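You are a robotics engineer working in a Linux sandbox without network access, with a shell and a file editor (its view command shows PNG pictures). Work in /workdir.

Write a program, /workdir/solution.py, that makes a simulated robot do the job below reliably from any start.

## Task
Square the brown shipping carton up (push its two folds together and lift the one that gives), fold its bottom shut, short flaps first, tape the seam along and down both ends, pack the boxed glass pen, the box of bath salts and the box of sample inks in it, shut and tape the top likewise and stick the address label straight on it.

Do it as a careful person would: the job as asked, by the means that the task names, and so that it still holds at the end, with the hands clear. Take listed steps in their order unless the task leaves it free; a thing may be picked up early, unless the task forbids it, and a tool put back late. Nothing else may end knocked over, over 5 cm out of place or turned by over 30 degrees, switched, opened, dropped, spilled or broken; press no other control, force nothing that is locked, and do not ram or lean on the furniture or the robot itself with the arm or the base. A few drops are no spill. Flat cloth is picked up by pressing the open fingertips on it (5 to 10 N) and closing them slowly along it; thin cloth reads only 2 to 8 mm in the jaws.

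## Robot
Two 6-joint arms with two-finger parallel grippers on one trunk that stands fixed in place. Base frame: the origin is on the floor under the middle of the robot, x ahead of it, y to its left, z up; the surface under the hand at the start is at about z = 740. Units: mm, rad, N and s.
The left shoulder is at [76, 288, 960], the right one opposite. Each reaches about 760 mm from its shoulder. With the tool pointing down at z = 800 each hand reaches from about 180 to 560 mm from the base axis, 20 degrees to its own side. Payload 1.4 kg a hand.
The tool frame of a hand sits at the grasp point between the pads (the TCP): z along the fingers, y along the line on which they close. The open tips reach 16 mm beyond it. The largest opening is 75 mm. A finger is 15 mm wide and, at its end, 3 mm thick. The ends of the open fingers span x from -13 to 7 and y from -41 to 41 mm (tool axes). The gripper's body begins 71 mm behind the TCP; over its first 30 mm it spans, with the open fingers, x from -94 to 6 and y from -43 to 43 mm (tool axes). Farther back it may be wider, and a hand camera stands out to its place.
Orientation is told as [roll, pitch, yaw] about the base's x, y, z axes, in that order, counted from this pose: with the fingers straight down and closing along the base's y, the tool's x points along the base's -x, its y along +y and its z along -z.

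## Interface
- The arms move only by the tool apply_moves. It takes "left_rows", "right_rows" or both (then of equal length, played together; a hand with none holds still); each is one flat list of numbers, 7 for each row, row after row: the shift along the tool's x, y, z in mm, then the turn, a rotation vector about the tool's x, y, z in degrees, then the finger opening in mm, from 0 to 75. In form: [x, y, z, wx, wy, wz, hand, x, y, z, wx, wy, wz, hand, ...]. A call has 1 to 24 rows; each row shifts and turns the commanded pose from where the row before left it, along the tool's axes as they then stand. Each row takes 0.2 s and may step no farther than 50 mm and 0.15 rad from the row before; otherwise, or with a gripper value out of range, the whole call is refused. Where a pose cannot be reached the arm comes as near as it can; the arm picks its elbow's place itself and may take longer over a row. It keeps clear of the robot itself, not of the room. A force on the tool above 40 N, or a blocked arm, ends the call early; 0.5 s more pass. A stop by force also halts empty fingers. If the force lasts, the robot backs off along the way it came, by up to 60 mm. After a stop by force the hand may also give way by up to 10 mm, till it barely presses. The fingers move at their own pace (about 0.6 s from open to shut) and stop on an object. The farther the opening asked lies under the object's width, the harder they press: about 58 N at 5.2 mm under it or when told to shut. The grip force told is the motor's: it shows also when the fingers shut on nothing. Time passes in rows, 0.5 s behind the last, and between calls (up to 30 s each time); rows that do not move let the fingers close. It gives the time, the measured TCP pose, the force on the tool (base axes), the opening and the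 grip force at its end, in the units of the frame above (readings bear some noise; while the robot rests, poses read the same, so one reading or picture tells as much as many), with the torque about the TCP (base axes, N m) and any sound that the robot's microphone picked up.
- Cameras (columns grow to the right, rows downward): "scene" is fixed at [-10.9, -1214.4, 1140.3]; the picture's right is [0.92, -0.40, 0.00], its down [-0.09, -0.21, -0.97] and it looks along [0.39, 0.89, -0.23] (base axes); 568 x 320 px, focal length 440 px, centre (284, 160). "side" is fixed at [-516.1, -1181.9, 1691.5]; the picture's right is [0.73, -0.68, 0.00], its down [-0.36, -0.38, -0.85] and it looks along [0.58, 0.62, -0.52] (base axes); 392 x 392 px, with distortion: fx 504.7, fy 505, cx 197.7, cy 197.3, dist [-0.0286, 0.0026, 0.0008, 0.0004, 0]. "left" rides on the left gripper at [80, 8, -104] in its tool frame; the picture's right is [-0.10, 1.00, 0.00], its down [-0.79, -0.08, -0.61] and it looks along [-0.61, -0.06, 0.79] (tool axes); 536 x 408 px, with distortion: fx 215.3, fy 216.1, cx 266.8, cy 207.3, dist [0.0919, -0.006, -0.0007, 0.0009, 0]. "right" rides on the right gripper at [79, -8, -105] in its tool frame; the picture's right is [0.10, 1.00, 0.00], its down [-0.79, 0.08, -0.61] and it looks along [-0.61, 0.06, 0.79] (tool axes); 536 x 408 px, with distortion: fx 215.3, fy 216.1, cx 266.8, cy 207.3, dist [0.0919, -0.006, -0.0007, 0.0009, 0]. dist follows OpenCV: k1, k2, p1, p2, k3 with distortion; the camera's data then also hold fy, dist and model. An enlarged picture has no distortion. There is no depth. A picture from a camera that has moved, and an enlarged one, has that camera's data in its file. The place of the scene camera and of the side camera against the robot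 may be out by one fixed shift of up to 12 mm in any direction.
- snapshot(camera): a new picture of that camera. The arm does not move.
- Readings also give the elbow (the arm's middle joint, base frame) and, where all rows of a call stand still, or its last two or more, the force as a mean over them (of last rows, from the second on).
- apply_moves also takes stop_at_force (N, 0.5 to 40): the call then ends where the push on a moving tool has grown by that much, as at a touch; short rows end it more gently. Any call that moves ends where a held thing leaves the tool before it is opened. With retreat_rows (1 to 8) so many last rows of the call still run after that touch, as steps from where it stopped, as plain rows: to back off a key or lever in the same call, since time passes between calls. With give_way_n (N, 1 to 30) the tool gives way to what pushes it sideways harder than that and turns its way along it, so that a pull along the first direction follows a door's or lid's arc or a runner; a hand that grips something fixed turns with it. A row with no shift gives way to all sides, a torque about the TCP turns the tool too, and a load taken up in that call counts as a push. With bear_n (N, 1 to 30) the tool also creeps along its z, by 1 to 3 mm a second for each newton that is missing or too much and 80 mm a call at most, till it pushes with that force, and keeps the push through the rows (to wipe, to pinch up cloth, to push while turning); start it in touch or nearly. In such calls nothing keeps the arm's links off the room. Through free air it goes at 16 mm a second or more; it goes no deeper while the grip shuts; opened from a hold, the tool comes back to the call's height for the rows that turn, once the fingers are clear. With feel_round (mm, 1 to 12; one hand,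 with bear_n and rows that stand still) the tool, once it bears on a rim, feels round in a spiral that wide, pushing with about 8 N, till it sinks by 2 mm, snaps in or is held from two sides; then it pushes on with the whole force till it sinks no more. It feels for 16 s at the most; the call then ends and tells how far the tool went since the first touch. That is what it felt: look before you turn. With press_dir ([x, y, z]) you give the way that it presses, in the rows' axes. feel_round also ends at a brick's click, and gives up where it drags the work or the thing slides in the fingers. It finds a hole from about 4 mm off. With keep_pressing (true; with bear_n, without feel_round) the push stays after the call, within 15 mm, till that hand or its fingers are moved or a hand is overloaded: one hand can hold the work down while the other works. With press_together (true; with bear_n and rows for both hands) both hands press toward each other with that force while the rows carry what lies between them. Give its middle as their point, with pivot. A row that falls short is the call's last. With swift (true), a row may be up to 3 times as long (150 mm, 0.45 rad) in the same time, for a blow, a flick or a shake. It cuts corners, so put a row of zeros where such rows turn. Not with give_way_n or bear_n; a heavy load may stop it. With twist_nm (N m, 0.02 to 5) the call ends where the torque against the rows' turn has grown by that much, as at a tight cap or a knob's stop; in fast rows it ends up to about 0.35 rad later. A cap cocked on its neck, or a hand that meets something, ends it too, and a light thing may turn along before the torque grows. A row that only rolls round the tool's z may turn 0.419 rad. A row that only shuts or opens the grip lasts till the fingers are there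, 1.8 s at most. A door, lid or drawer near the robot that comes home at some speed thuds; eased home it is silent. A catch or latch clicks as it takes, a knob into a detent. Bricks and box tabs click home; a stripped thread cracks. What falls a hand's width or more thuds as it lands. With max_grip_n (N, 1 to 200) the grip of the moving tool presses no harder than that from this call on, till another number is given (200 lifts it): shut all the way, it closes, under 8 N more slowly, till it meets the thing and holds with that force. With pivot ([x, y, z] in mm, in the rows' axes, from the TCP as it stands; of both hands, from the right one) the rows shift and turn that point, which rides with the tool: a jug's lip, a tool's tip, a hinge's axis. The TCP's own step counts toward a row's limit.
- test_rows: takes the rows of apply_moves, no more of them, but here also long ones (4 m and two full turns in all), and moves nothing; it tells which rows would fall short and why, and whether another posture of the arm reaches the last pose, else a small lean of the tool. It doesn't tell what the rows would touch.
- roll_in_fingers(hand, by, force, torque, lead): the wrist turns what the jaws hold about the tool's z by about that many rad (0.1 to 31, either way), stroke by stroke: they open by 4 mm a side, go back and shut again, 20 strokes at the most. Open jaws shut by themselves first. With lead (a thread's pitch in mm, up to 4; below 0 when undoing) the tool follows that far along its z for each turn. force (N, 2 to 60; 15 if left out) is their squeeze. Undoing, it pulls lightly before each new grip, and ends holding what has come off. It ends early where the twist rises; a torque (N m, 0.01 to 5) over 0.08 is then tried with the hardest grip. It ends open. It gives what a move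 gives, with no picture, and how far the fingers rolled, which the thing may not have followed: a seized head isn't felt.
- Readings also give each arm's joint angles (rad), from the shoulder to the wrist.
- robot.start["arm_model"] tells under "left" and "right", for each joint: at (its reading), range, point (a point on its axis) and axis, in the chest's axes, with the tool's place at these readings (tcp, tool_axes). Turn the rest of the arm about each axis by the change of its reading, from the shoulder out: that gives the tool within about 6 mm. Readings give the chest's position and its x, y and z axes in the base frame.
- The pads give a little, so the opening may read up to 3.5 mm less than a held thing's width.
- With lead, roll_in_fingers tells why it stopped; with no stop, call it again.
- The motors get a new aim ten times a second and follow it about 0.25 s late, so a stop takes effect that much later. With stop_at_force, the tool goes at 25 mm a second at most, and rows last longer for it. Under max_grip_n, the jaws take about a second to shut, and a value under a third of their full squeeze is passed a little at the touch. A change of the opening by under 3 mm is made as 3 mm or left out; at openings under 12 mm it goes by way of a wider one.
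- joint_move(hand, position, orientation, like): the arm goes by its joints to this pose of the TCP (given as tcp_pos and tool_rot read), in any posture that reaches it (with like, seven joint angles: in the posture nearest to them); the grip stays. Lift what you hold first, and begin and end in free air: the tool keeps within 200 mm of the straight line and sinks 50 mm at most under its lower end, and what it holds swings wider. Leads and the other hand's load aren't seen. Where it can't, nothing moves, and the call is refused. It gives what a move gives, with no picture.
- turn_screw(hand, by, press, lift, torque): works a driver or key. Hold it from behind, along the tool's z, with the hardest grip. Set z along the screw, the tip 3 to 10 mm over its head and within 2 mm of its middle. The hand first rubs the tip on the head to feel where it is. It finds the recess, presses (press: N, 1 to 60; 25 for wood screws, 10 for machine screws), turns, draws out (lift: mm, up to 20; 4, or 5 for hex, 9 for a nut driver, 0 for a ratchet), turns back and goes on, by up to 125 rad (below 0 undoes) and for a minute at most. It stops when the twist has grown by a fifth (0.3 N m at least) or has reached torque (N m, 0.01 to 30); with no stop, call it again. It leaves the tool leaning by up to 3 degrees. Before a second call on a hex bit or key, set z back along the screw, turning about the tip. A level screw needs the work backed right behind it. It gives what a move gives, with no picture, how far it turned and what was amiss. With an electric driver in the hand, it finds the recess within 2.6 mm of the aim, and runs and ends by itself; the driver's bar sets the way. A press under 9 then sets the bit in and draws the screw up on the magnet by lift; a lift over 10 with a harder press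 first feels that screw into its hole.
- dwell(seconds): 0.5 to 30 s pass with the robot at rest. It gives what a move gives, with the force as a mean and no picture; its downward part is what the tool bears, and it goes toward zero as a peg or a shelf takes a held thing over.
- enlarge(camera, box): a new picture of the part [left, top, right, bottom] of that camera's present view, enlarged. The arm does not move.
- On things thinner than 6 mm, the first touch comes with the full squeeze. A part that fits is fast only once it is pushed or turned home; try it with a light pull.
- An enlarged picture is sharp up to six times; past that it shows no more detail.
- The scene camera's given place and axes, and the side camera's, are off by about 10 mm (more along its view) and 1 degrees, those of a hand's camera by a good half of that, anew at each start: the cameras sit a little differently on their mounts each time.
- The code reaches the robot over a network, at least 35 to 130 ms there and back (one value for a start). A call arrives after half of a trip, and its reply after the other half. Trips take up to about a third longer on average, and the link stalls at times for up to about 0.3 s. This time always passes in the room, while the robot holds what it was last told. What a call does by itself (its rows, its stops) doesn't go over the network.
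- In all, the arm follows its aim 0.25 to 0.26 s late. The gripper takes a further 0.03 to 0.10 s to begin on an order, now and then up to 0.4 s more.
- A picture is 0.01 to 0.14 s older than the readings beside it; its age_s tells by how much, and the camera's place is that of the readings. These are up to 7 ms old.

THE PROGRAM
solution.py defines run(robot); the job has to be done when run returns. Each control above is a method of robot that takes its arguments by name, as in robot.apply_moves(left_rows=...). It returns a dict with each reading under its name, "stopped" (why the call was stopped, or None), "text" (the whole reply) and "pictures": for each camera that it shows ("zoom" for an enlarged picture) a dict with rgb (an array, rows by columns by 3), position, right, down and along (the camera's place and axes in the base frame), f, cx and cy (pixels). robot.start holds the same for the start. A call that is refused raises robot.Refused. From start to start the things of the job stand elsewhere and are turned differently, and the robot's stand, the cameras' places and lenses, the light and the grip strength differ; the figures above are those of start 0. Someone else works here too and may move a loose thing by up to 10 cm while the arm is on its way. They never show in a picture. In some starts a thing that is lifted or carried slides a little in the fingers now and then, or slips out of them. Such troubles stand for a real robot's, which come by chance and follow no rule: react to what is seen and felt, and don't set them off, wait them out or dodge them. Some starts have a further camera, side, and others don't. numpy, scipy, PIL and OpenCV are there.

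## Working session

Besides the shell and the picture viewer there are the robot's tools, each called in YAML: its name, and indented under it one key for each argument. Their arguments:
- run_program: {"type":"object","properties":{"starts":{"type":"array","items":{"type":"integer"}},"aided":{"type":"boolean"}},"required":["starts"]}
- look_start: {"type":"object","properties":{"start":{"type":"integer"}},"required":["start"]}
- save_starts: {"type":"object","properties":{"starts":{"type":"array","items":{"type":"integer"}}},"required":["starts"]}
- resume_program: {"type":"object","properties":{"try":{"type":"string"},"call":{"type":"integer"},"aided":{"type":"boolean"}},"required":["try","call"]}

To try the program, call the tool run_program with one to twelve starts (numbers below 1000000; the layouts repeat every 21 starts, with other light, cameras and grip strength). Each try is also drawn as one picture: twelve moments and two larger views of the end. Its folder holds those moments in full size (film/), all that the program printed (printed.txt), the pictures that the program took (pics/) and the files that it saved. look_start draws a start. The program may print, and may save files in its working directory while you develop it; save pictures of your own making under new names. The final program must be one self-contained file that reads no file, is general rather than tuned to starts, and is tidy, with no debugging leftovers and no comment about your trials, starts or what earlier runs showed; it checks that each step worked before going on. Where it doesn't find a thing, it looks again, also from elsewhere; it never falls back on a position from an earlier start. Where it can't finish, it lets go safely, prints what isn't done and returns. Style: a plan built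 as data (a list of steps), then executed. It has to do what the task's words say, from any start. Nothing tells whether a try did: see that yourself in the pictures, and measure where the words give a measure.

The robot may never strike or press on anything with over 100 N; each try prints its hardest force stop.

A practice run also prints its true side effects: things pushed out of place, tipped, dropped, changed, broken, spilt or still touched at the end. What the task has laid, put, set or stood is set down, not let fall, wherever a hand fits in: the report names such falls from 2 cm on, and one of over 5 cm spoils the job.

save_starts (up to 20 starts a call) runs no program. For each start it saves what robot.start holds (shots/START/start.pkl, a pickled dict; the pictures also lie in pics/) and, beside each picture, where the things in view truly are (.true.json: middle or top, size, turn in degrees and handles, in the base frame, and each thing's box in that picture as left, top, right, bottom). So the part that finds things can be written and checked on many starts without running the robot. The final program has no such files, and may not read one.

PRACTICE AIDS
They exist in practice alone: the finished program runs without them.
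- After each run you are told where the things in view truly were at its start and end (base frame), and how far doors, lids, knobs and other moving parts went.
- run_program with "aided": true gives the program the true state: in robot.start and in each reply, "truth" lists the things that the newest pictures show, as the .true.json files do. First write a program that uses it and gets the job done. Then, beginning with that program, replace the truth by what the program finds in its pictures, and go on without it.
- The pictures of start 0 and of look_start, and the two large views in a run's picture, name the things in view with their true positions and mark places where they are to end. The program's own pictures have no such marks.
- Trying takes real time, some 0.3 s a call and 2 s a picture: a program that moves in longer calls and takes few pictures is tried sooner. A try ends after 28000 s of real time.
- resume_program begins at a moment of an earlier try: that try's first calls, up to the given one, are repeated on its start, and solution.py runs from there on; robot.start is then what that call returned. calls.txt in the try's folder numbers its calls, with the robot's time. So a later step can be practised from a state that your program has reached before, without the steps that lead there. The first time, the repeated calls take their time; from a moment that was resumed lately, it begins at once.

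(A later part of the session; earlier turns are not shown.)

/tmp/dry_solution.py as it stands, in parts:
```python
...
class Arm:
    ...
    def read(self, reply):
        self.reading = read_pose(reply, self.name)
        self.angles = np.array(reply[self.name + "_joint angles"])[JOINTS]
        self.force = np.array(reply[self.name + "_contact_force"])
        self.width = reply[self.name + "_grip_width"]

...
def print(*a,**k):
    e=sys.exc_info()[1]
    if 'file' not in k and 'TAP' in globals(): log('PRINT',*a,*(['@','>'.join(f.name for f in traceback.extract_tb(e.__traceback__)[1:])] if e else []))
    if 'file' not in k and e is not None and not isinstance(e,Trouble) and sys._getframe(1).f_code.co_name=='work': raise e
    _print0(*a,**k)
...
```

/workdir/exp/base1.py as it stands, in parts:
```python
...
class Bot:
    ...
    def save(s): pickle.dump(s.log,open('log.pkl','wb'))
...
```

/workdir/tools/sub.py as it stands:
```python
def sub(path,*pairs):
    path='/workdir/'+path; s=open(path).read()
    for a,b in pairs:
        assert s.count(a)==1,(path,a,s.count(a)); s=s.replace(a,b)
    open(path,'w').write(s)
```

run_program:
  starts: [200,201,202,203,204,205]

```text
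start 200: the program ran to its end; ended at 2005 s after 1273 calls; force stops 0; side effects: none; picture: runs/104_start200/film.png
truly, at the start (base frame, mm): brown shipping carton middle [471.0, -138.0, 742.0], turned -80.0 degrees; boxed glass pen middle [401.0, 271.0, 756.0], turned 113.0 degrees; brown shipping carton inside top [422.0, -146.0, 818.0], turned -80.0 degrees; box of bath salts middle [511.0, 205.0, 760.0], turned -92.0 degrees; box of sample inks middle [597.0, 73.0, 762.0], turned 161.0 degrees; address label middle [604.0, 196.0, 815.0], turned -94.0 degrees; brown shipping carton left bottom flap middle [376.0, -113.0, 748.0], turned to 0.0 degrees (shut 90.0, open 0.0); brown shipping carton front bottom flap middle [379.0, -153.0, 742.0], turned to 0.0 degrees (shut 90.0, open 0.0); brown shipping carton left wall middle [465.0, -98.0, 748.0], turned to 2.0 degrees (shut 90.0, open 0.0); brown shipping carton back bottom flap middle [403.0, -301.0, 751.0], turned to 0.0 degrees (shut 90.0, open 0.0); brown shipping carton left top flap middle [553.0, -83.0, 748.0], turned to 0.0 degrees (shut 90.0, open 0.0); brown shipping carton front top flap middle [564.0, -122.0, 742.0], turned to 0.0 degrees (shut 90.0, open 0.0); brown shipping carton back wall middle [496.0, -286.0, 751.0], turned to 178.0 degrees (shut 90.0, open 0.0); brown shipping carton right bottom flap middle [414.0, -340.0, 744.0], turned to -0.0 degrees (shut 90.0, open 0.0); brown shipping carton right wall middle [503.0, -326.0, 744.0], turned to 2.0 degrees (shut 90.0, open 0.0); brown shipping carton back top flap middle [589.0, -270.0, 751.0], turned to 0.0 degrees (shut 90.0, open 0.0)
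truly, at the end (base frame, mm): brown shipping carton middle [516.0, -129.0, 797.0], turned -53.0 degrees; boxed glass pen middle [495.0, -149.0, 764.0], turned -51.0 degrees; brown shipping carton inside top [455.0, -176.0, 748.0], turned -53.0 degrees; box of bath salts middle [447.0, -190.0, 767.0], turned -53.0 degrees; box of sample inks middle [440.0, -194.0, 810.0], turned 36.0 degrees; address label middle [430.0, -191.0, 855.0], turned -142.0 degrees; brown shipping carton back top flap middle [428.0, -204.0, 853.0], turned to 90.3 degrees (shut 90.0, open 0.0); brown shipping carton back wall middle [398.0, -228.0, 797.0], turned to 92.5 degrees (shut 90.0, open 0.0); brown shipping carton right top flap middle [504.0, -242.0, 848.0], turned to 92.2 degrees (shut 90.0, open 0.0); brown shipping carton left top flap middle [411.0, -115.0, 849.0], turned to 90.0 degrees (shut 90.0, open 0.0); brown shipping carton right wall middle [528.0, -271.0, 797.0], turned to 87.5 degrees (shut 90.0, open 0.0); brown shipping carton front top flap middle [486.0, -153.0, 853.0], turned to 90.2 degrees (shut 90.0, open 0.0); brown shipping carton back bottom flap middle [428.0, -204.0, 742.0], turned to 90.0 degrees (shut 90.0, open 0.0); brown shipping carton right bottom flap middle [504.0, -242.0, 745.0], turned to 89.7 degrees (shut 90.0, open 0.0); brown shipping carton left wall middle [386.0, -86.0, 797.0], turned to 87.5 degrees (shut 90.0, open 0.0); brown shipping carton left bottom flap middle [411.0, -115.0, 745.0], turned to 89.7 degrees (shut 90.0, open 0.0)
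truly, parts that move: brown shipping carton left bottom flap turns from 90 (shut) to 0 (open) degrees: 0 at the start, 0 to 142.5 on the way, 89.7 at the end; brown shipping carton front bottom flap turns from 90 (shut) to 0 (open) degrees: 0 at the start, 0 to 90.3 on the way, 90 at the end; brown shipping carton left wall turns from 90 (shut) to 0 (open) degrees: 2 at the start, 2 to 135 on the way, 87.5 at the end; brown shipping carton back bottom flap turns from 90 (shut) to 0 (open) degrees: 0 at the start, 0 to 90.3 on the way, 90 at the end; brown shipping carton left top flap turns from 90 (shut) to 0 (open) degrees: 0 at the start, 0 to 147.1 on the way, 90 at the end; brown shipping carton front top flap turns from 90 (shut) to 0 (open) degrees: 0 at the start, -2.8 to 90.3 on the way, 90.2 at the end; brown shipping carton back wall turns from 90 (shut) to 0 (open) degrees: 178 at the start, 45 to 178 on the way, 92.5 at the end; brown shipping carton right bottom flap turns from 90 (shut) to 0 (open) degrees: -0 at the start, -0 to 158.3 on the way, 89.7 at the end
move the goods out of the way: the inks no longer lies as the grasp needs it
lay the tape gun ready: a hand has lost what it held
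square the carton: the fingertips have slipped off the carton
tape the bottom: a hand has lost what it held
Done.

start 201: the program ran to its end; ended at 1739 s after 1074 calls; force stops 0; side effects: none; picture: runs/104_start201/film.png
truly, at the start (base frame, mm): brown shipping carton middle [494.0, -207.0, 742.0], turned -93.0 degrees; boxed glass pen middle [276.0, 72.0, 756.0], turned 97.0 degrees; brown shipping carton inside top [445.0, -204.0, 818.0], turned -93.0 degrees; box of bath salts middle [398.0, 168.0, 760.0], turned 151.0 degrees; box of sample inks middle [358.0, -44.0, 762.0], turned -83.0 degrees; address label middle [593.0, 19.0, 815.0], turned -90.0 degrees; brown shipping carton front bottom flap middle [400.0, -201.0, 742.0], turned to 0.0 degrees (shut 90.0, open 0.0); brown shipping carton left bottom flap middle [407.0, -162.0, 748.0], turned to 0.0 degrees (shut 90.0, open 0.0); brown shipping carton back bottom flap middle [392.0, -351.0, 751.0], turned to 0.0 degrees (shut 90.0, open 0.0); brown shipping carton left wall middle [496.0, -167.0, 748.0], turned to 2.0 degrees (shut 90.0, open 0.0); brown shipping carton right bottom flap middle [394.0, -391.0, 744.0], turned to -0.0 degrees (shut 90.0, open 0.0); brown shipping carton back wall middle [486.0, -356.0, 751.0], turned to 178.0 degrees (shut 90.0, open 0.0); brown shipping carton right wall middle [484.0, -397.0, 744.0], turned to 2.0 degrees (shut 90.0, open 0.0); label feeder middle [619.0, 18.0, 777.0], turned -90.0 degrees; brown shipping carton left top flap middle [586.0, -172.0, 748.0], turned to 0.0 degrees (shut 90.0, open 0.0); brown shipping carton front top flap middle [588.0, -212.0, 742.0], turned to 0.0 degrees (shut 90.0, open 0.0)
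truly, at the end (base frame, mm): brown shipping carton middle [509.0, -116.0, 797.0], turned -51.0 degrees; boxed glass pen middle [483.0, -132.0, 764.0], turned -52.0 degrees; brown shipping carton inside top [449.0, -164.0, 748.0], turned -51.0 degrees; box of bath salts middle [439.0, -177.0, 767.0], turned -53.0 degrees; box of sample inks middle [437.0, -179.0, 810.0], turned -141.0 degrees; address label middle [426.0, -181.0, 856.0], turned -141.0 degrees; brown shipping carton back top flap middle [420.0, -189.0, 853.0], turned to 90.1 degrees (shut 90.0, open 0.0); brown shipping carton back wall middle [390.0, -213.0, 797.0], turned to 90.6 degrees (shut 90.0, open 0.0); brown shipping carton right top flap middle [498.0, -226.0, 849.0], turned to 89.8 degrees (shut 90.0, open 0.0); brown shipping carton right wall middle [522.0, -256.0, 797.0], turned to 89.4 degrees (shut 90.0, open 0.0); brown shipping carton left top flap middle [401.0, -103.0, 849.0], turned to 89.8 degrees (shut 90.0, open 0.0); brown shipping carton front top flap middle [479.0, -140.0, 853.0], turned to 89.5 degrees (shut 90.0, open 0.0); brown shipping carton back bottom flap middle [420.0, -189.0, 742.0], turned to 90.0 degrees (shut 90.0, open 0.0); brown shipping carton right bottom flap middle [498.0, -226.0, 745.0], turned to 89.7 degrees (shut 90.0, open 0.0); brown shipping carton left wall middle [376.0, -73.0, 797.0], turned to 89.4 degrees (shut 90.0, open 0.0); brown shipping carton left bottom flap middle [401.0, -103.0, 745.0], turned to 89.7 degrees (shut 90.0, open 0.0)
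truly, parts that move: brown shipping carton front bottom flap turns from 90 (shut) to 0 (open) degrees: 0 at the start, -2.5 to 90.3 on the way, 90 at the end; brown shipping carton left bottom flap turns from 90 (shut) to 0 (open) degrees: 0 at the start, 0 to 140 on the way, 89.7 at the end; brown shipping carton back bottom flap turns from 90 (shut) to 0 (open) degrees: 0 at the start, -2.5 to 90 on the way, 90 at the end; brown shipping carton left wall turns from 90 (shut) to 0 (open) degrees: 2 at the start, 2 to 135 on the way, 89.4 at the end; brown shipping carton right bottom flap turns from 90 (shut) to 0 (open) degrees: -0 at the start, -0 to 144.2 on the way, 89.7 at the end; brown shipping carton back wall turns from 90 (shut) to 0 (open) degrees: 178 at the start, 45 to 178 on the way, 90.6 at the end; brown shipping carton right wall turns from 90 (shut) to 0 (open) degrees: 2 at the start, 2 to 135 on the way, 89.4 at the end; brown shipping carton left top flap turns from 90 (shut) to 0 (open) degrees: 0 at the start, 0 to 141.4 on the way, 89.8 at the end
Done.

start 202: the program ran to its end; ended at 1598 s after 936 calls; force stops 0; side effects: none; picture: runs/104_start202/film.png
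truly, at the start (base frame, mm): brown shipping carton middle [452.0, -136.0, 742.0], turned -69.0 degrees; boxed glass pen middle [336.0, 133.0, 756.0], turned -91.0 degrees; brown shipping carton inside top [406.0, -153.0, 818.0], turned -69.0 degrees; box of bath salts middle [484.0, 131.0, 760.0], turned -66.0 degrees; box of sample inks middle [609.0, 254.0, 762.0], turned -85.0 degrees; address label middle [607.0, 122.0, 815.0], turned -85.0 degrees; brown shipping carton left bottom flap middle [354.0, -130.0, 748.0], turned to 0.0 degrees (shut 90.0, open 0.0); brown shipping carton front bottom flap middle [365.0, -169.0, 742.0], turned to 0.0 degrees (shut 90.0, open 0.0); brown shipping carton left wall middle [438.0, -98.0, 748.0], turned to 2.0 degrees (shut 90.0, open 0.0); brown shipping carton back bottom flap middle [417.0, -309.0, 751.0], turned to 0.0 degrees (shut 90.0, open 0.0); brown shipping carton left top flap middle [522.0, -67.0, 748.0], turned to 0.0 degrees (shut 90.0, open 0.0); brown shipping carton front top flap middle [540.0, -103.0, 742.0], turned to 0.0 degrees (shut 90.0, open 0.0); brown shipping carton back wall middle [505.0, -276.0, 751.0], turned to 178.0 degrees (shut 90.0, open 0.0); brown shipping carton right bottom flap middle [435.0, -345.0, 744.0], turned to -0.0 degrees (shut 90.0, open 0.0); brown shipping carton right wall middle [519.0, -314.0, 744.0], turned to 2.0 degrees (shut 90.0, open 0.0); brown shipping carton back top flap middle [593.0, -243.0, 751.0], turned to 0.0 degrees (shut 90.0, open 0.0)
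truly, at the end (base frame, mm): brown shipping carton middle [497.0, -125.0, 797.0], turned -50.0 degrees; boxed glass pen middle [478.0, -147.0, 764.0], turned 127.0 degrees; brown shipping carton inside top [439.0, -175.0, 748.0], turned -50.0 degrees; box of bath salts middle [429.0, -191.0, 767.0], turned 129.0 degrees; box of sample inks middle [427.0, -191.0, 810.0], turned -140.0 degrees; address label middle [414.0, -191.0, 855.0], turned -140.0 degrees; brown shipping carton back top flap middle [411.0, -202.0, 853.0], turned to 90.2 degrees (shut 90.0, open 0.0); brown shipping carton back wall middle [382.0, -227.0, 797.0], turned to 91.3 degrees (shut 90.0, open 0.0); brown shipping carton right top flap middle [489.0, -237.0, 849.0], turned to 89.9 degrees (shut 90.0, open 0.0); brown shipping carton left top flap middle [390.0, -115.0, 849.0], turned to 89.9 degrees (shut 90.0, open 0.0); brown shipping carton right wall middle [515.0, -266.0, 797.0], turned to 88.7 degrees (shut 90.0, open 0.0); brown shipping carton front top flap middle [468.0, -150.0, 853.0], turned to 90.2 degrees (shut 90.0, open 0.0); brown shipping carton back bottom flap middle [411.0, -202.0, 742.0], turned to 90.0 degrees (shut 90.0, open 0.0); brown shipping carton right bottom flap middle [489.0, -237.0, 745.0], turned to 89.7 degrees (shut 90.0, open 0.0); brown shipping carton left wall middle [364.0, -87.0, 797.0], turned to 88.7 degrees (shut 90.0, open 0.0); red tape gun middle [520.0, -551.0, 769.0], turned 31.0 degrees
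truly, parts that move: brown shipping carton left bottom flap turns from 90 (shut) to 0 (open) degrees: 0 at the start, 0 to 144.6 on the way, 89.7 at the end; brown shipping carton front bottom flap turns from 90 (shut) to 0 (open) degrees: 0 at the start, 0 to 90.3 on the way, 90 at the end; brown shipping carton left wall turns from 90 (shut) to 0 (open) degrees: 2 at the start, 2 to 135 on the way, 88.7 at the end; brown shipping carton back bottom flap turns from 90 (shut) to 0 (open) degrees: 0 at the start, 0 to 90.3 on the way, 90 at the end; brown shipping carton left top flap turns from 90 (shut) to 0 (open) degrees: 0 at the start, 0 to 148 on the way, 89.9 at the end; brown shipping carton front top flap turns from 90 (shut) to 0 (open) degrees: 0 at the start, 0 to 90.3 on the way, 90.2 at the end; brown shipping carton back wall turns from 90 (shut) to 0 (open) degrees: 178 at the start, 45 to 178 on the way, 91.3 at the end; brown shipping carton right bottom flap turns from 90 (shut) to 0 (open) degrees: -0 at the start, -0 to 150.2 on the way, 89.7 at the end
Done.

start 203: the program ran to its end; ended at 1542 s after 910 calls; force stops 0; side effects: none; picture: runs/104_start203/film.png
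truly, at the start (base frame, mm): brown shipping carton middle [372.0, -91.0, 742.0], turned -76.0 degrees; boxed glass pen middle [349.0, 91.0, 756.0], turned -11.0 degrees; brown shipping carton inside top [324.0, -103.0, 818.0], turned -76.0 degrees; box of bath salts middle [282.0, 339.0, 760.0], turned -42.0 degrees; box of sample inks middle [408.0, 230.0, 762.0], turned -75.0 degrees; address label middle [527.0, 111.0, 815.0], turned -100.0 degrees; brown shipping carton left bottom flap middle [275.0, -74.0, 748.0], turned to 0.0 degrees (shut 90.0, open 0.0); brown shipping carton front bottom flap middle [281.0, -113.0, 742.0], turned to 0.0 degrees (shut 90.0, open 0.0); brown shipping carton left wall middle [362.0, -52.0, 748.0], turned to 2.0 degrees (shut 90.0, open 0.0); brown shipping carton left top flap middle [450.0, -31.0, 748.0], turned to 0.0 degrees (shut 90.0, open 0.0); brown shipping carton back bottom flap middle [316.0, -259.0, 751.0], turned to 0.0 degrees (shut 90.0, open 0.0); brown shipping carton back wall middle [407.0, -237.0, 751.0], turned to 178.0 degrees (shut 90.0, open 0.0); brown shipping carton front top flap middle [463.0, -69.0, 742.0], turned to 0.0 degrees (shut 90.0, open 0.0); label feeder middle [552.0, 106.0, 777.0], turned -100.0 degrees; brown shipping carton right bottom flap middle [329.0, -297.0, 744.0], turned to -0.0 degrees (shut 90.0, open 0.0); brown shipping carton right wall middle [417.0, -276.0, 744.0], turned to 2.0 degrees (shut 90.0, open 0.0)
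truly, at the end (base frame, mm): brown shipping carton middle [504.0, -120.0, 797.0], turned -50.0 degrees; boxed glass pen middle [480.0, -134.0, 764.0], turned -48.0 degrees; brown shipping carton inside top [445.0, -170.0, 748.0], turned -50.0 degrees; box of bath salts middle [432.0, -179.0, 767.0], turned -50.0 degrees; box of sample inks middle [430.0, -182.0, 810.0], turned 40.0 degrees; address label middle [417.0, -185.0, 855.0], turned -140.0 degrees; brown shipping carton back top flap middle [414.0, -193.0, 853.0], turned to 90.3 degrees (shut 90.0, open 0.0); brown shipping carton back wall middle [385.0, -218.0, 797.0], turned to 89.0 degrees (shut 90.0, open 0.0); red tape gun middle [413.0, -471.0, 769.0], turned 17.0 degrees; brown shipping carton right top flap middle [496.0, -228.0, 849.0], turned to 91.0 degrees (shut 90.0, open 0.0); brown shipping carton left top flap middle [393.0, -109.0, 849.0], turned to 90.0 degrees (shut 90.0, open 0.0); brown shipping carton right wall middle [520.0, -258.0, 797.0], turned to 91.0 degrees (shut 90.0, open 0.0); brown shipping carton front top flap middle [475.0, -145.0, 853.0], turned to 90.2 degrees (shut 90.0, open 0.0); brown shipping carton back bottom flap middle [414.0, -193.0, 742.0], turned to 90.0 degrees (shut 90.0, open 0.0); brown shipping carton right bottom flap middle [496.0, -228.0, 745.0], turned to 89.7 degrees (shut 90.0, open 0.0); brown shipping carton left wall middle [368.0, -80.0, 797.0], turned to 91.0 degrees (shut 90.0, open 0.0)
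truly, parts that move: brown shipping carton left bottom flap turns from 90 (shut) to 0 (open) degrees: 0 at the start, 0 to 143.7 on the way, 89.7 at the end; brown shipping carton front bottom flap turns from 90 (shut) to 0 (open) degrees: 0 at the start, 0 to 90.4 on the way, 90 at the end; brown shipping carton left wall turns from 90 (shut) to 0 (open) degrees: 2 at the start, 2 to 135 on the way, 91 at the end; brown shipping carton left top flap turns from 90 (shut) to 0 (open) degrees: 0 at the start, 0 to 145.9 on the way, 90 at the end; brown shipping carton back bottom flap turns from 90 (shut) to 0 (open) degrees: 0 at the start, 0 to 90.3 on the way, 90 at the end; brown shipping carton back wall turns from 90 (shut) to 0 (open) degrees: 178 at the start, 45 to 178 on the way, 89 at the end; brown shipping carton front top flap turns from 90 (shut) to 0 (open) degrees: 0 at the start, -0.2 to 90.4 on the way, 90.2 at the end; brown shipping carton right bottom flap turns from 90 (shut) to 0 (open) degrees: -0 at the start, -0 to 152 on the way, 89.7 at the end
Done.

start 204: the program ran to its end; ended at 1705 s after 999 calls; force stops 0; side effects: none; picture: runs/104_start204/film.png
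truly, at the start (base frame, mm): boxed glass pen middle [266.0, 76.0, 756.0], turned 81.0 degrees; brown shipping carton inside top [258.0, -253.0, 818.0], turned -77.0 degrees; box of bath salts middle [388.0, 132.0, 760.0], turned -91.0 degrees; box of sample inks middle [385.0, -26.0, 762.0], turned -3.0 degrees; address label middle [492.0, 17.0, 815.0], turned -91.0 degrees; brown shipping carton left wall middle [297.0, -203.0, 748.0], turned to 2.0 degrees (shut 90.0, open 0.0); brown shipping carton left bottom flap middle [210.0, -224.0, 748.0], turned to 0.0 degrees (shut 90.0, open 0.0); brown shipping carton front bottom flap middle [215.0, -264.0, 742.0], turned to 0.0 degrees (shut 90.0, open 0.0); brown shipping carton back wall middle [342.0, -388.0, 751.0], turned to 178.0 degrees (shut 90.0, open 0.0); brown shipping carton back bottom flap middle [250.0, -409.0, 751.0], turned to 0.0 degrees (shut 90.0, open 0.0); brown shipping carton left top flap middle [385.0, -182.0, 748.0], turned to 0.0 degrees (shut 90.0, open 0.0); brown shipping carton front top flap middle [398.0, -220.0, 742.0], turned to 0.0 degrees (shut 90.0, open 0.0); brown shipping carton back top flap middle [433.0, -366.0, 751.0], turned to 0.0 degrees (shut 90.0, open 0.0); label feeder middle [518.0, 17.0, 777.0], turned -91.0 degrees
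truly, at the end (base frame, mm): brown shipping carton middle [460.0, -146.0, 797.0], turned -48.0 degrees; boxed glass pen middle [441.0, -163.0, 764.0], turned -47.0 degrees; brown shipping carton inside top [403.0, -198.0, 748.0], turned -48.0 degrees; box of bath salts middle [393.0, -205.0, 767.0], turned 133.0 degrees; box of sample inks middle [391.0, -213.0, 810.0], turned 43.0 degrees; address label middle [379.0, -214.0, 855.0], turned -138.0 degrees; brown shipping carton back top flap middle [375.0, -224.0, 853.0], turned to 90.2 degrees (shut 90.0, open 0.0); brown shipping carton back wall middle [346.0, -250.0, 797.0], turned to 90.2 degrees (shut 90.0, open 0.0); brown shipping carton right top flap middle [456.0, -256.0, 849.0], turned to 89.9 degrees (shut 90.0, open 0.0); brown shipping carton left top flap middle [350.0, -140.0, 849.0], turned to 89.9 degrees (shut 90.0, open 0.0); brown shipping carton front top flap middle [431.0, -172.0, 853.0], turned to 90.2 degrees (shut 90.0, open 0.0); brown shipping carton right wall middle [482.0, -284.0, 797.0], turned to 89.8 degrees (shut 90.0, open 0.0); brown shipping carton back bottom flap middle [375.0, -224.0, 742.0], turned to 90.0 degrees (shut 90.0, open 0.0); brown shipping carton left wall middle [324.0, -112.0, 797.0], turned to 89.8 degrees (shut 90.0, open 0.0); brown shipping carton left bottom flap middle [350.0, -140.0, 745.0], turned to 89.7 degrees (shut 90.0, open 0.0); brown shipping carton front bottom flap middle [431.0, -172.0, 742.0], turned to 90.0 degrees (shut 90.0, open 0.0)
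truly, parts that move: brown shipping carton left wall turns from 90 (shut) to 0 (open) degrees: 2 at the start, 2 to 135 on the way, 89.8 at the end; brown shipping carton left bottom flap turns from 90 (shut) to 0 (open) degrees: 0 at the start, 0 to 141.8 on the way, 89.7 at the end; brown shipping carton front bottom flap turns from 90 (shut) to 0 (open) degrees: 0 at the start, 0 to 90.3 on the way, 90 at the end; brown shipping carton back wall turns from 90 (shut) to 0 (open) degrees: 178 at the start, 45 to 178 on the way, 90.2 at the end; brown shipping carton back bottom flap turns from 90 (shut) to 0 (open) degrees: 0 at the start, 0 to 90.3 on the way, 90 at the end; brown shipping carton left top flap turns from 90 (shut) to 0 (open) degrees: 0 at the start, 0 to 142.7 on the way, 89.9 at the end; brown shipping carton front top flap turns from 90 (shut) to 0 (open) degrees: 0 at the start, -0.2 to 90.3 on the way, 90.2 at the end; brown shipping carton back top flap turns from 90 (shut) to 0 (open) degrees: 0 at the start, -0.3 to 90.3 on the way, 90.2 at the end
Done.

start 205: the program ran to its end; ended at 1618 s after 1001 calls; force stops 0; side effects: none; picture: runs/104_start205/film.png
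truly, at the start (base frame, mm): brown shipping carton middle [437.0, -198.0, 742.0], turned -100.0 degrees; boxed glass pen middle [380.0, 177.0, 756.0], turned -89.0 degrees; brown shipping carton inside top [388.0, -189.0, 818.0], turned -100.0 degrees; box of bath salts middle [539.0, 236.0, 760.0], turned 145.0 degrees; box of sample inks middle [380.0, -2.0, 762.0], turned 158.0 degrees; address label middle [620.0, 78.0, 815.0], turned -78.0 degrees; brown shipping carton left bottom flap middle [355.0, -143.0, 748.0], turned to 0.0 degrees (shut 90.0, open 0.0); brown shipping carton front bottom flap middle [345.0, -182.0, 742.0], turned to 0.0 degrees (shut 90.0, open 0.0); brown shipping carton left wall middle [444.0, -158.0, 748.0], turned to 2.0 degrees (shut 90.0, open 0.0); brown shipping carton back bottom flap middle [319.0, -329.0, 751.0], turned to 0.0 degrees (shut 90.0, open 0.0); brown shipping carton back wall middle [411.0, -346.0, 751.0], turned to 178.0 degrees (shut 90.0, open 0.0); brown shipping carton left top flap middle [533.0, -174.0, 748.0], turned to 0.0 degrees (shut 90.0, open 0.0); brown shipping carton front top flap middle [530.0, -214.0, 742.0], turned to 0.0 degrees (shut 90.0, open 0.0); brown shipping carton right bottom flap middle [316.0, -369.0, 744.0], turned to -0.0 degrees (shut 90.0, open 0.0); brown shipping carton right wall middle [404.0, -385.0, 744.0], turned to 2.0 degrees (shut 90.0, open 0.0); brown shipping carton back top flap middle [504.0, -362.0, 751.0], turned to 0.0 degrees (shut 90.0, open 0.0)
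truly, at the end (base frame, mm): brown shipping carton middle [510.0, -116.0, 797.0], turned -50.0 degrees; boxed glass pen middle [490.0, -136.0, 764.0], turned -49.0 degrees; brown shipping carton inside top [451.0, -165.0, 748.0], turned -50.0 degrees; box of bath salts middle [440.0, -178.0, 767.0], turned -51.0 degrees; box of sample inks middle [437.0, -181.0, 810.0], turned -140.0 degrees; address label middle [425.0, -185.0, 855.0], turned -140.0 degrees; brown shipping carton back top flap middle [424.0, -193.0, 853.0], turned to 90.2 degrees (shut 90.0, open 0.0); brown shipping carton back wall middle [395.0, -217.0, 797.0], turned to 91.2 degrees (shut 90.0, open 0.0); brown shipping carton right top flap middle [503.0, -227.0, 849.0], turned to 90.0 degrees (shut 90.0, open 0.0); brown shipping carton left top flap middle [402.0, -106.0, 849.0], turned to 89.9 degrees (shut 90.0, open 0.0); brown shipping carton right wall middle [528.0, -255.0, 797.0], turned to 88.8 degrees (shut 90.0, open 0.0); brown shipping carton front top flap middle [481.0, -140.0, 853.0], turned to 90.2 degrees (shut 90.0, open 0.0); brown shipping carton back bottom flap middle [424.0, -193.0, 742.0], turned to 90.0 degrees (shut 90.0, open 0.0); brown shipping carton right bottom flap middle [503.0, -227.0, 745.0], turned to 89.7 degrees (shut 90.0, open 0.0); brown shipping carton left wall middle [376.0, -78.0, 797.0], turned to 88.8 degrees (shut 90.0, open 0.0); brown shipping carton left bottom flap middle [402.0, -106.0, 745.0], turned to 89.7 degrees (shut 90.0, open 0.0)
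truly, parts that move: brown shipping carton left bottom flap turns from 90 (shut) to 0 (open) degrees: 0 at the start, -0.4 to 146.6 on the way, 89.7 at the end; brown shipping carton front bottom flap turns from 90 (shut) to 0 (open) degrees: 0 at the start, -14.9 to 90.3 on the way, 90 at the end; brown shipping carton left wall turns from 90 (shut) to 0 (open) degrees: 2 at the start, 2 to 135 on the way, 88.8 at the end; brown shipping carton back bottom flap turns from 90 (shut) to 0 (open) degrees: 0 at the start, -26.1 to 90 on the way, 90 at the end; brown shipping carton back wall turns from 90 (shut) to 0 (open) degrees: 178 at the start, 45 to 178 on the way, 91.2 at the end; brown shipping carton left top flap turns from 90 (shut) to 0 (open) degrees: 0 at the start, -1 to 145.3 on the way, 89.9 at the end; brown shipping carton front top flap turns from 90 (shut) to 0 (open) degrees: 0 at the start, -0.4 to 90.3 on the way, 90.2 at the end; brown shipping carton right bottom flap turns from 90 (shut) to 0 (open) degrees: -0 at the start, -0 to 148.8 on the way, 89.7 at the end
push the carton's folds together: the fingertips have slipped off the carton
Done.
```

```bash
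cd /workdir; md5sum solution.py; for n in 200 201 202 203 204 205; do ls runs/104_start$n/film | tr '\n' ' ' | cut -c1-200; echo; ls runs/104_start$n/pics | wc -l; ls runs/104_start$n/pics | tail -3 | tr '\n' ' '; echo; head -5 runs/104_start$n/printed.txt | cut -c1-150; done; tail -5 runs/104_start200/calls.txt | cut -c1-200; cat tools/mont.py
```

```text
06d17d63d854bc608dc5828a3ca3b105  solution.py
00_0s.png 01_58s.png 02_103s.png 03_200s.png 04_316s.png 05_501s.png 06_690s.png 07_944s.png 08_1160s.png 09_1427s.png 10_1669s.png 11_2005s.png 

358
993_right.png 999_right.json 999_right.png 
move the goods out of the way: the inks no longer lies as the grasp needs it
lay the tape gun ready: a hand has lost what it held
square the carton: the fingertips have slipped off the carton
tape the bottom: a hand has lost what it held
Done.
00_0s.png 01_58s.png 02_105s.png 03_201s.png 04_278s.png 05_433s.png 06_600s.png 07_875s.png 08_1023s.png 09_1264s.png 10_1479s.png 11_1739s.png 

312
964_right.png 968_right.json 968_right.png 
Done.
00_0s.png 01_41s.png 02_110s.png 03_185s.png 04_268s.png 05_379s.png 06_586s.png 07_799s.png 08_992s.png 09_1162s.png 10_1429s.png 11_1598s.png 

272
983_right.png 993_right.json 993_right.png 
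Done.
00_0s.png 01_49s.png 02_93s.png 03_188s.png 04_261s.png 05_381s.png 06_527s.png 07_720s.png 08_942s.png 09_1162s.png 10_1360s.png 11_1542s.png 

256
960_right.png 966_right.json 966_right.png 
Done.
00_0s.png 01_44s.png 02_105s.png 03_184s.png 04_264s.png 05_426s.png 06_584s.png 07_892s.png 08_1045s.png 09_1222s.png 10_1503s.png 11_1705s.png 

282
958_left.png 959_left.json 959_left.png 
Done.
00_0s.png 01_46s.png 02_103s.png 03_179s.png 04_248s.png 05_401s.png 06_556s.png 07_857s.png 08_1004s.png 09_1174s.png 10_1447s.png 11_1618s.png 

278
958_left.png 959_left.json 959_left.png 
push the carton's folds together: the fingertips have slipped off the carton
Done.
1269 1999.3 s apply_moves
1270 2000.8 s apply_moves
1271 2000.9 s snapshot
1272 2004.0 s apply_moves
1273 2004.8 s joint_move
import sys
from PIL import Image
def mont(files,cols,out,scale=1):
    ims=[Image.open(f).convert('RGB') for f in files]
    ims=[i.resize((int(i.width*scale),int(i.height*scale)),Image.LANCZOS) for i in ims]
    w=max(i.width for i in ims);h=max(i.height for i in ims)
    rows=(len(ims)+cols-1)//cols
    M=Image.new('RGB',(w*cols,h*rows))
    for k,i in enumerate(ims): M.paste(i,((k%cols)*w,(k//cols)*h))
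    M.save(out)
if __name__=='__main__':
    mont(sys.argv[4:],int(sys.argv[2]),sys.argv[1],float(sys.argv[3]))
```

```bash
cd /workdir && cat > tools/endviews.py <<'E'
"""endviews.py RUN...: per run, the pictures in which the program judged each tape (by redness), and the end view"""
import sys,glob,re,os
import numpy as np, cv2
from PIL import Image, ImageDraw
rows=[]
for run in sys.argv[1:]:
    d=f'/workdir/runs/{run}'
    pics=sorted(glob.glob(d+'/pics/*.png'),key=lambda f:int(os.path.basename(f).split('_')[0]))
    print(run,len(pics),[os.path.basename(p)[:-4] for p in pics[-14:]])
E
python3 tools/endviews.py 104_start202; grep -c snapshot runs/104_start202/calls.txt; grep -n "snapshot\|enlarge" runs/104_start202/calls.txt | tail -14 | tr '\n' ';'; python3 -c "
from PIL import Image; print(Image.open('/workdir/runs/104_start202/film/11_1598s.png').size)"; cat runs/104_start202/pics/993_right.json | cut -c1-600
```

```text
104_start202 136 ['875_left', '877_left', '881_right', '883_right', '885_right', '887_right', '892_left', '893_left', '959_left', '961_right', '963_right', '972_right', '983_right', '993_right']
132
819:819 1409.0 s snapshot;821:821 1410.4 s snapshot;825:825 1418.9 s snapshot;827:827 1420.3 s snapshot;829:829 1422.1 s snapshot;831:831 1423.3 s snapshot;835:835 1434.1 s snapshot;836:836 1434.2 s snapshot;901:901 1546.3 s snapshot;903:903 1548.3 s snapshot;905:905 1552.5 s snapshot;914:914 1568.4 s snapshot;925:925 1579.0 s snapshot;934:934 1594.2 s snapshot;(640, 400)
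{"position": [383.0, -661.5, 877.8], "right": [-0.5925, 0.8037, -0.0562], "down": [0.2675, 0.2621, 0.9272], "along": [0.7599, 0.5343, -0.3702], "f": 215.3, "cx": 266.8, "cy": 207.3, "fy": 216.1, "dist": [0.0919, -0.006, -0.0007, 0.0009, 0], "model": "radial", "age_s": 0.023}
```

```bash
cd /workdir && cat > tools/endviews.py <<'E'
"""endviews.py RUN...: per run, the two ends of the bottom's and of the top's tape, and the label, as the hands saw them -> /tmp/m.png"""
import sys,glob,re,os,json
import numpy as np
from PIL import Image, ImageDraw
W,H=321,245
M=Image.new('RGB',(5*W,H*(len(sys.argv)-1)))
for r,run in enumerate(sys.argv[1:]):
    d=f'/workdir/runs/{run}'
    pics=[p for p in sorted(glob.glob(d+'/pics/*.png'),key=lambda f:int(os.path.basename(f).split('_')[0])) if not os.path.basename(p).startswith('000')]
    calls=[l.split() for l in open(d+'/calls.txt') if l[0].isdigit()]
    shots=[k for k,c in enumerate(calls) if c[3] in('snapshot','enlarge')]
    assert len(shots)==len(pics),(len(shots),len(pics))
    gaps=[i+1 for i,(a,b) in enumerate(zip(shots,shots[1:])) if b-a>30 and not any(c[3]=='dwell' for c in calls[a:b])]
    tapes=[g for g in gaps if 'right' in pics[g] and 'right' in pics[g-1]]
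    label=[g for g in gaps if g not in tapes][-1]
    chosen=[]
    for g in (tapes[0],tapes[-1]):
        rest=pics[g+4:g+13]; k=next(i for i,p in enumerate(rest) if 'right' in p)
        chosen+=[rest[k-1],rest[k]]
    chosen.append(pics[label+2])
    print(run,'tapes',len(tapes),[os.path.basename(p)[:-4] for p in chosen])
    for c,p in enumerate(chosen):
        im=Image.open(p).convert('RGB').crop((68,0,468,305)).resize((W,H),Image.LANCZOS); ImageDraw.Draw(im).text((3,3),f"{run} {['bottom L','bottom R','top L','top R','label'][c]}",fill=(0,255,0)); M.paste(im,(c*W,r*H))
M.save('/tmp/m.png')
E
python3 tools/endviews.py 104_start200 104_start201 104_start202 104_start203 104_start204 104_start205
```

```text
104_start200 tapes 4 ['577_left', '580_right', '1305_right', '1218_right', '1307_right']
104_start201 tapes 3 ['487_left', '491_right', '1027_left', '1031_right', '1108_right']
104_start202 tapes 2 ['438_left', '442_right', '877_left', '881_right', '963_right']
104_start203 tapes 2 ['414_left', '417_right', '851_left', '855_right', '942_right']
104_start204 tapes 2 ['472_left', '475_right', '946_left', '950_right', '1032_right']
104_start205 tapes 2 ['512_left', '516_right', '950_left', '954_right', '1034_right']
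```

View /tmp/m.png

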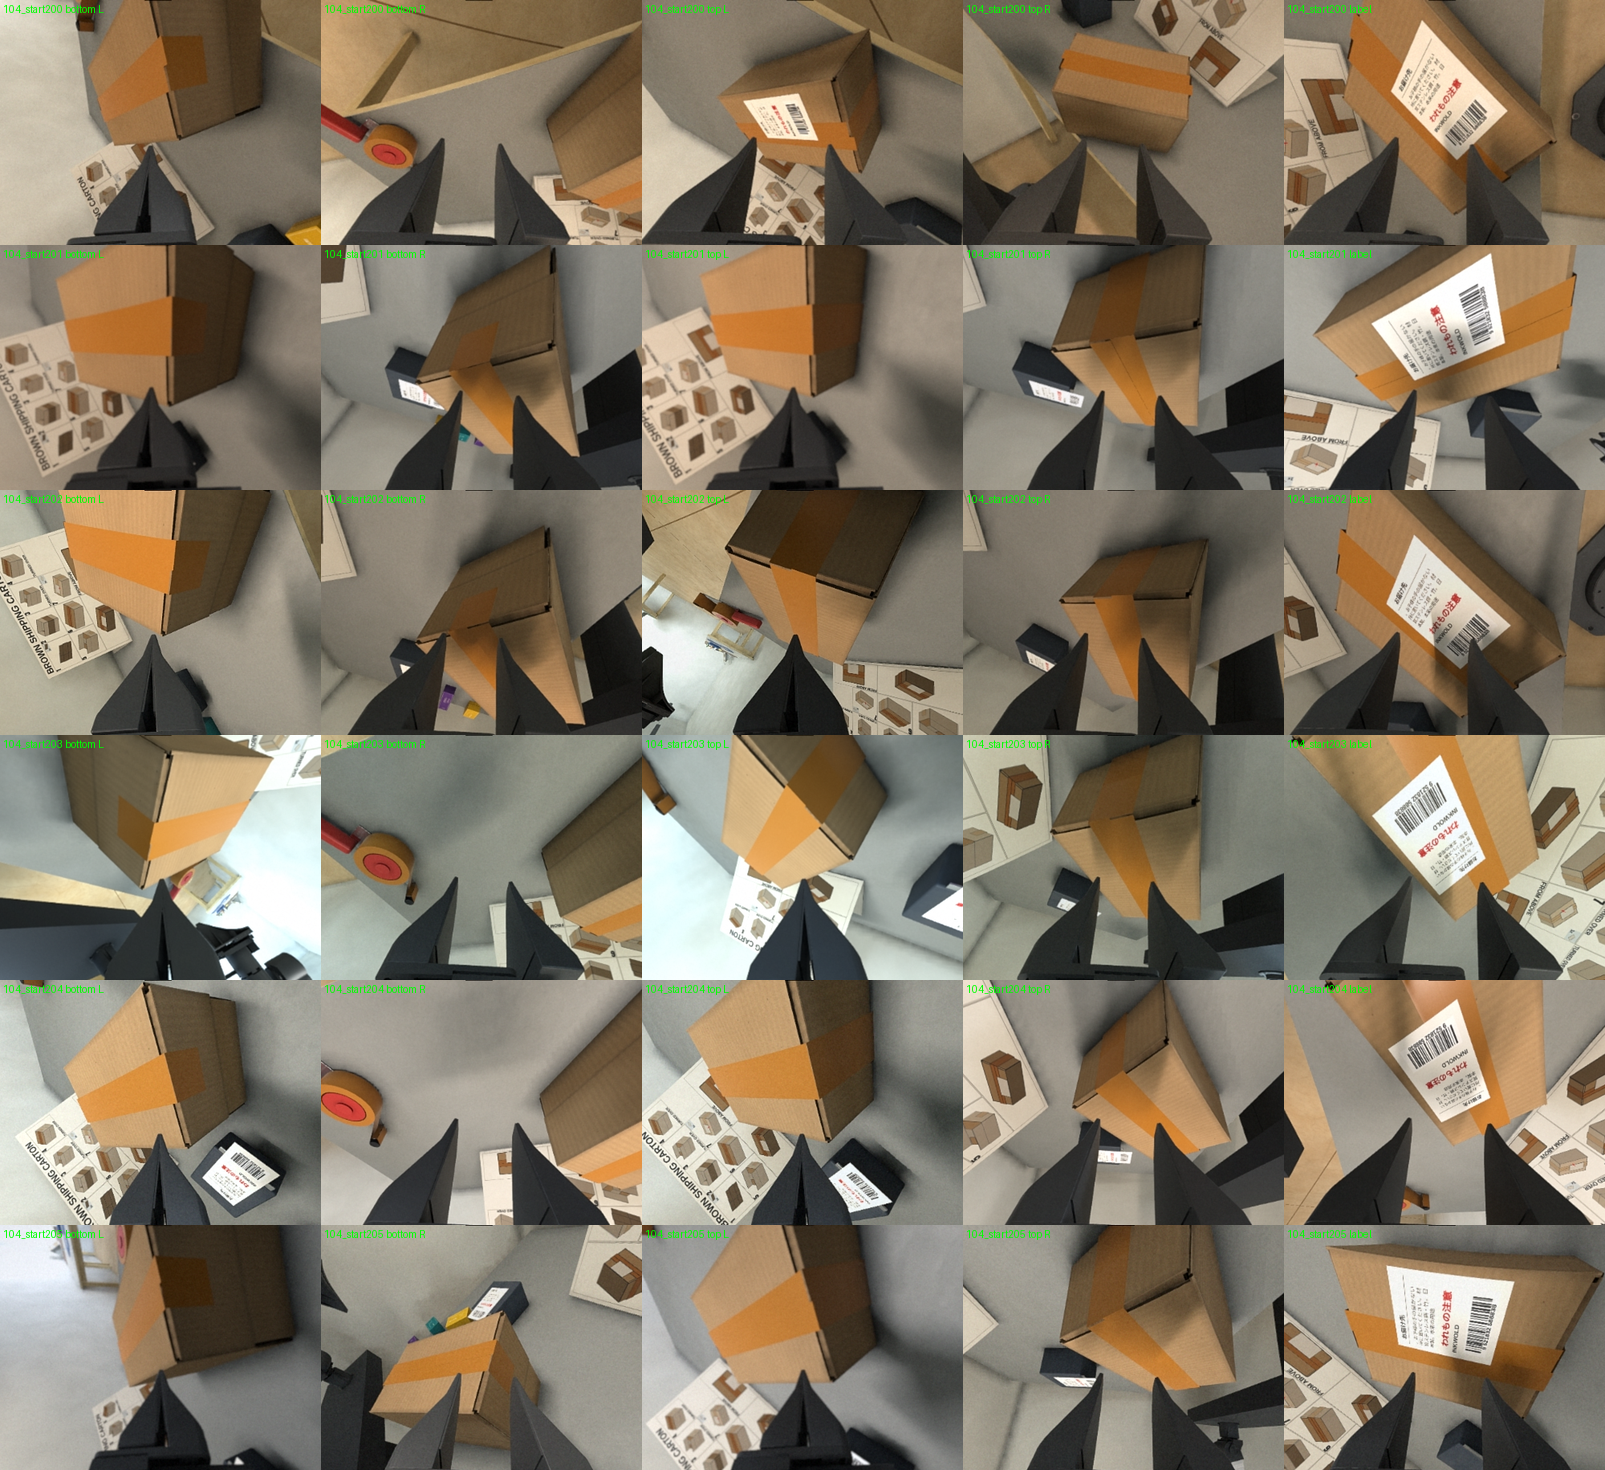

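```bash
cd /workdir && python3 - <<'E'
exec(open('/workdir/tools/sub.py').read())
sub('tools/endviews.py',("""    tapes=[g for g in gaps if 'right' in pics[g] and 'right' in pics[g-1]]
    label=[g for g in gaps if g not in tapes][-1]
""","""    label=gaps[-1]
    def hand(i): return pics[i].split('_')[-1][0]
    tapes=[g for g in gaps[:-1] if ''.join(map(hand,range(g-1,g+5)))in('rrrlrl','rrrrlr')]
"""),("""chosen+=[rest[k-1],rest[k]]""","""j=k
        while j<k+3 and hand(g+5+j)=='r' and shots[g+5+j]-shots[g+4+j]<=3: j+=1
        chosen+=[rest[k-1],pics[g+4+j]]"""),
("print(run,'tapes',len(tapes),","print(run,'gaps',[calls[shots[g]][1] for g in gaps],'tapes',[calls[shots[g]][1] for g in tapes],"),
("im=Image.open(p).convert('RGB').crop((68,0,468,305)).resize","im=Image.open(p).convert('RGB').resize"))
E
python3 tools/endviews.py 104_start200 104_start201 104_start203 104_start204
```

```text
104_start200 gaps ['834.6', '1571.5', '1693.8', '1811.4', '1961.3'] tapes ['834.6', '1571.5'] ['577_left', '585_right', '1070_left', '1072_right', '1307_right']
104_start201 gaps ['753.9', '1415.4', '1555.1', '1700.3'] tapes ['753.9', '1415.4', '1555.1'] ['487_left', '499_right', '1027_left', '1031_right', '1108_right']
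104_start203 gaps ['667.9', '1346.3', '1503.9'] tapes ['667.9', '1346.3'] ['414_left', '421_right', '851_left', '859_right', '942_right']
104_start204 gaps ['740.7', '1514.0', '1665.8'] tapes ['740.7', '1514.0'] ['472_left', '478_right', '946_left', '954_right', '1032_right']
```

View /tmp/m.png

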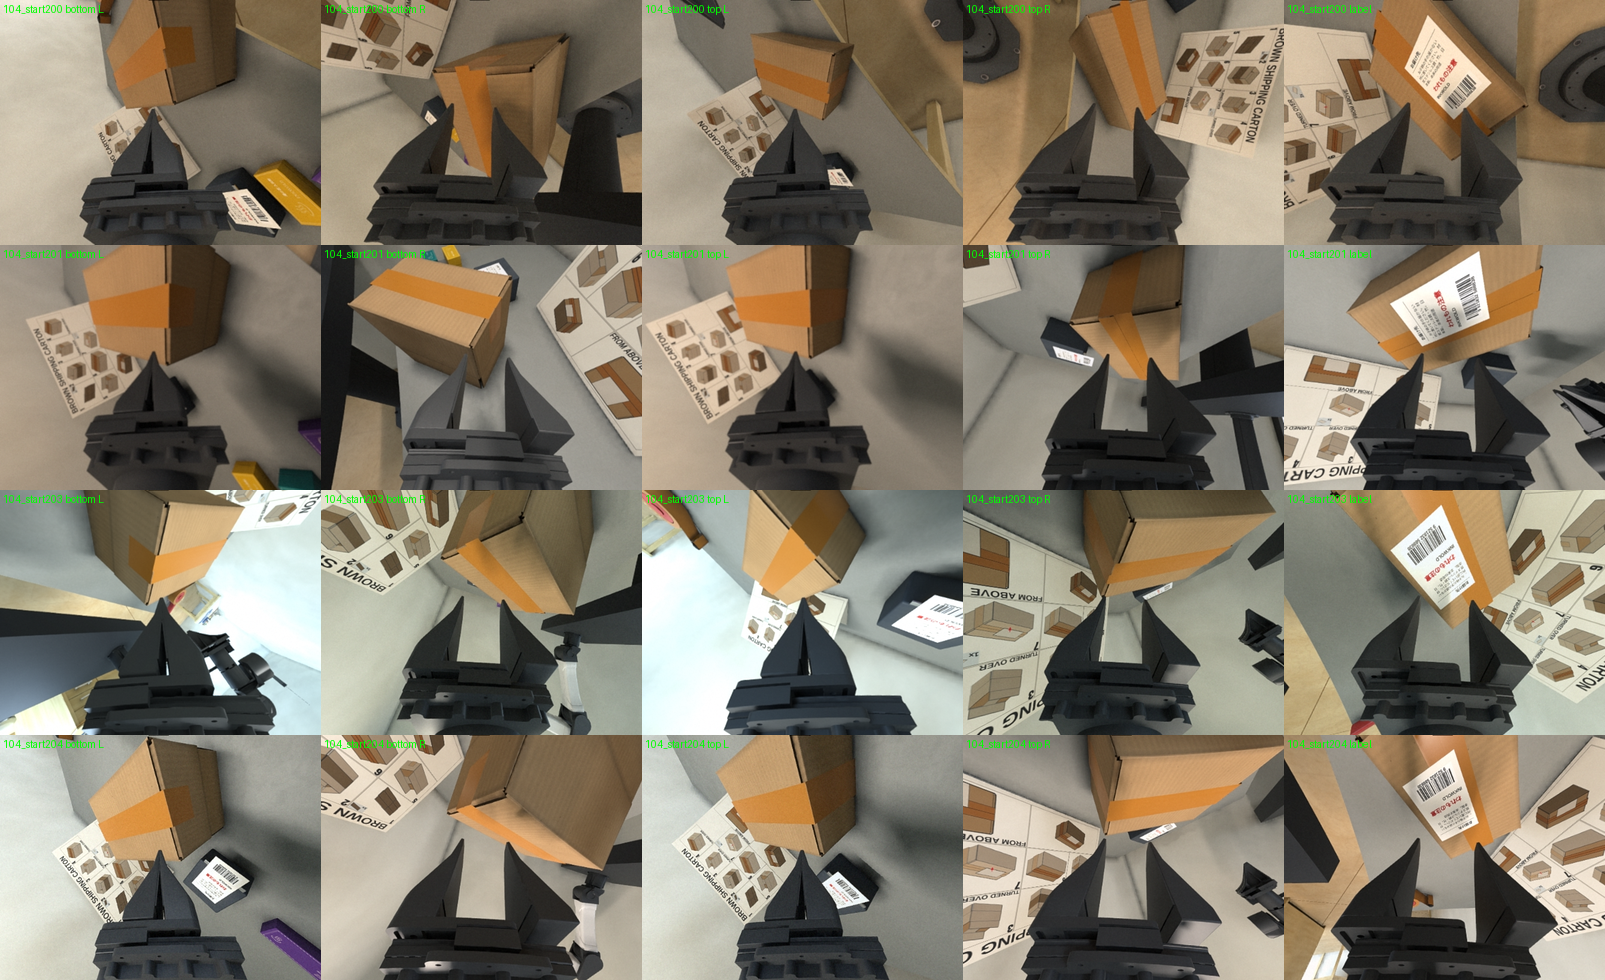

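```bash
cd /workdir && python3 - <<'E'
import glob,os
from PIL import Image, ImageDraw
d='runs/104_start200'
pics=[p for p in sorted(glob.glob(d+'/pics/*.png'),key=lambda f:int(os.path.basename(f).split('_')[0])) if not os.path.basename(p).startswith('000')]
calls=[l.split() for l in open(d+'/calls.txt') if l[0].isdigit()]
shots=[c for c in calls if c[3] in('snapshot','enlarge')]
sel=[(p,c) for p,c in zip(pics,shots) if 1560<float(c[1])<1970]
print([(os.path.basename(p)[:-4],c[0],c[1]) for p,c in sel])
W,H=268,204
M=Image.new('RGB',(6*W,H*((len(sel)+5)//6)))
for k,(p,c) in enumerate(sel):
    im=Image.open(p).convert('RGB').resize((W,H),Image.LANCZOS); ImageDraw.Draw(im).text((3,3),os.path.basename(p)[:-4]+' '+c[1],fill=(0,255,0)); M.paste(im,((k%6)*W,(k//6)*H))
M.save('/tmp/m.png')
E
```

```text
[('1057_right', '998', '1571.5'), ('1063_right', '1004', '1578.0'), ('1065_left', '1006', '1581.0'), ('1068_right', '1008', '1584.6'), ('1070_left', '1010', '1587.8'), ('1072_right', '1012', '1590.6'), ('1078_right', '1018', '1600.8'), ('1087_right', '1027', '1609.3'), ('1089_right', '1029', '1611.4'), ('1092_right', '1032', '1619.0'), ('1137_right', '1076', '1693.8'), ('1143_right', '1082', '1700.1'), ('1145_left', '1084', '1702.9'), ('1147_right', '1086', '1706.1'), ('1152_right', '1091', '1715.1'), ('1159_right', '1098', '1721.7'), ('1210_right', '1148', '1811.4'), ('1212_left', '1150', '1814.2'), ('1214_right', '1152', '1817.6'), ('1216_left', '1154', '1821.2'), ('1218_right', '1156', '1822.7'), ('1222_left', '1160', '1830.1'), ('1226_right', '1164', '1838.6'), ('1228_right', '1166', '1839.9'), ('1230_right', '1168', '1841.8'), ('1235_left', '1172', '1852.8'), ('1236_left', '1173', '1852.9'), ('1303_left', '1239', '1961.3'), ('1305_right', '1241', '1964.0'), ('1307_right',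 '1243', '1967.1')]
```

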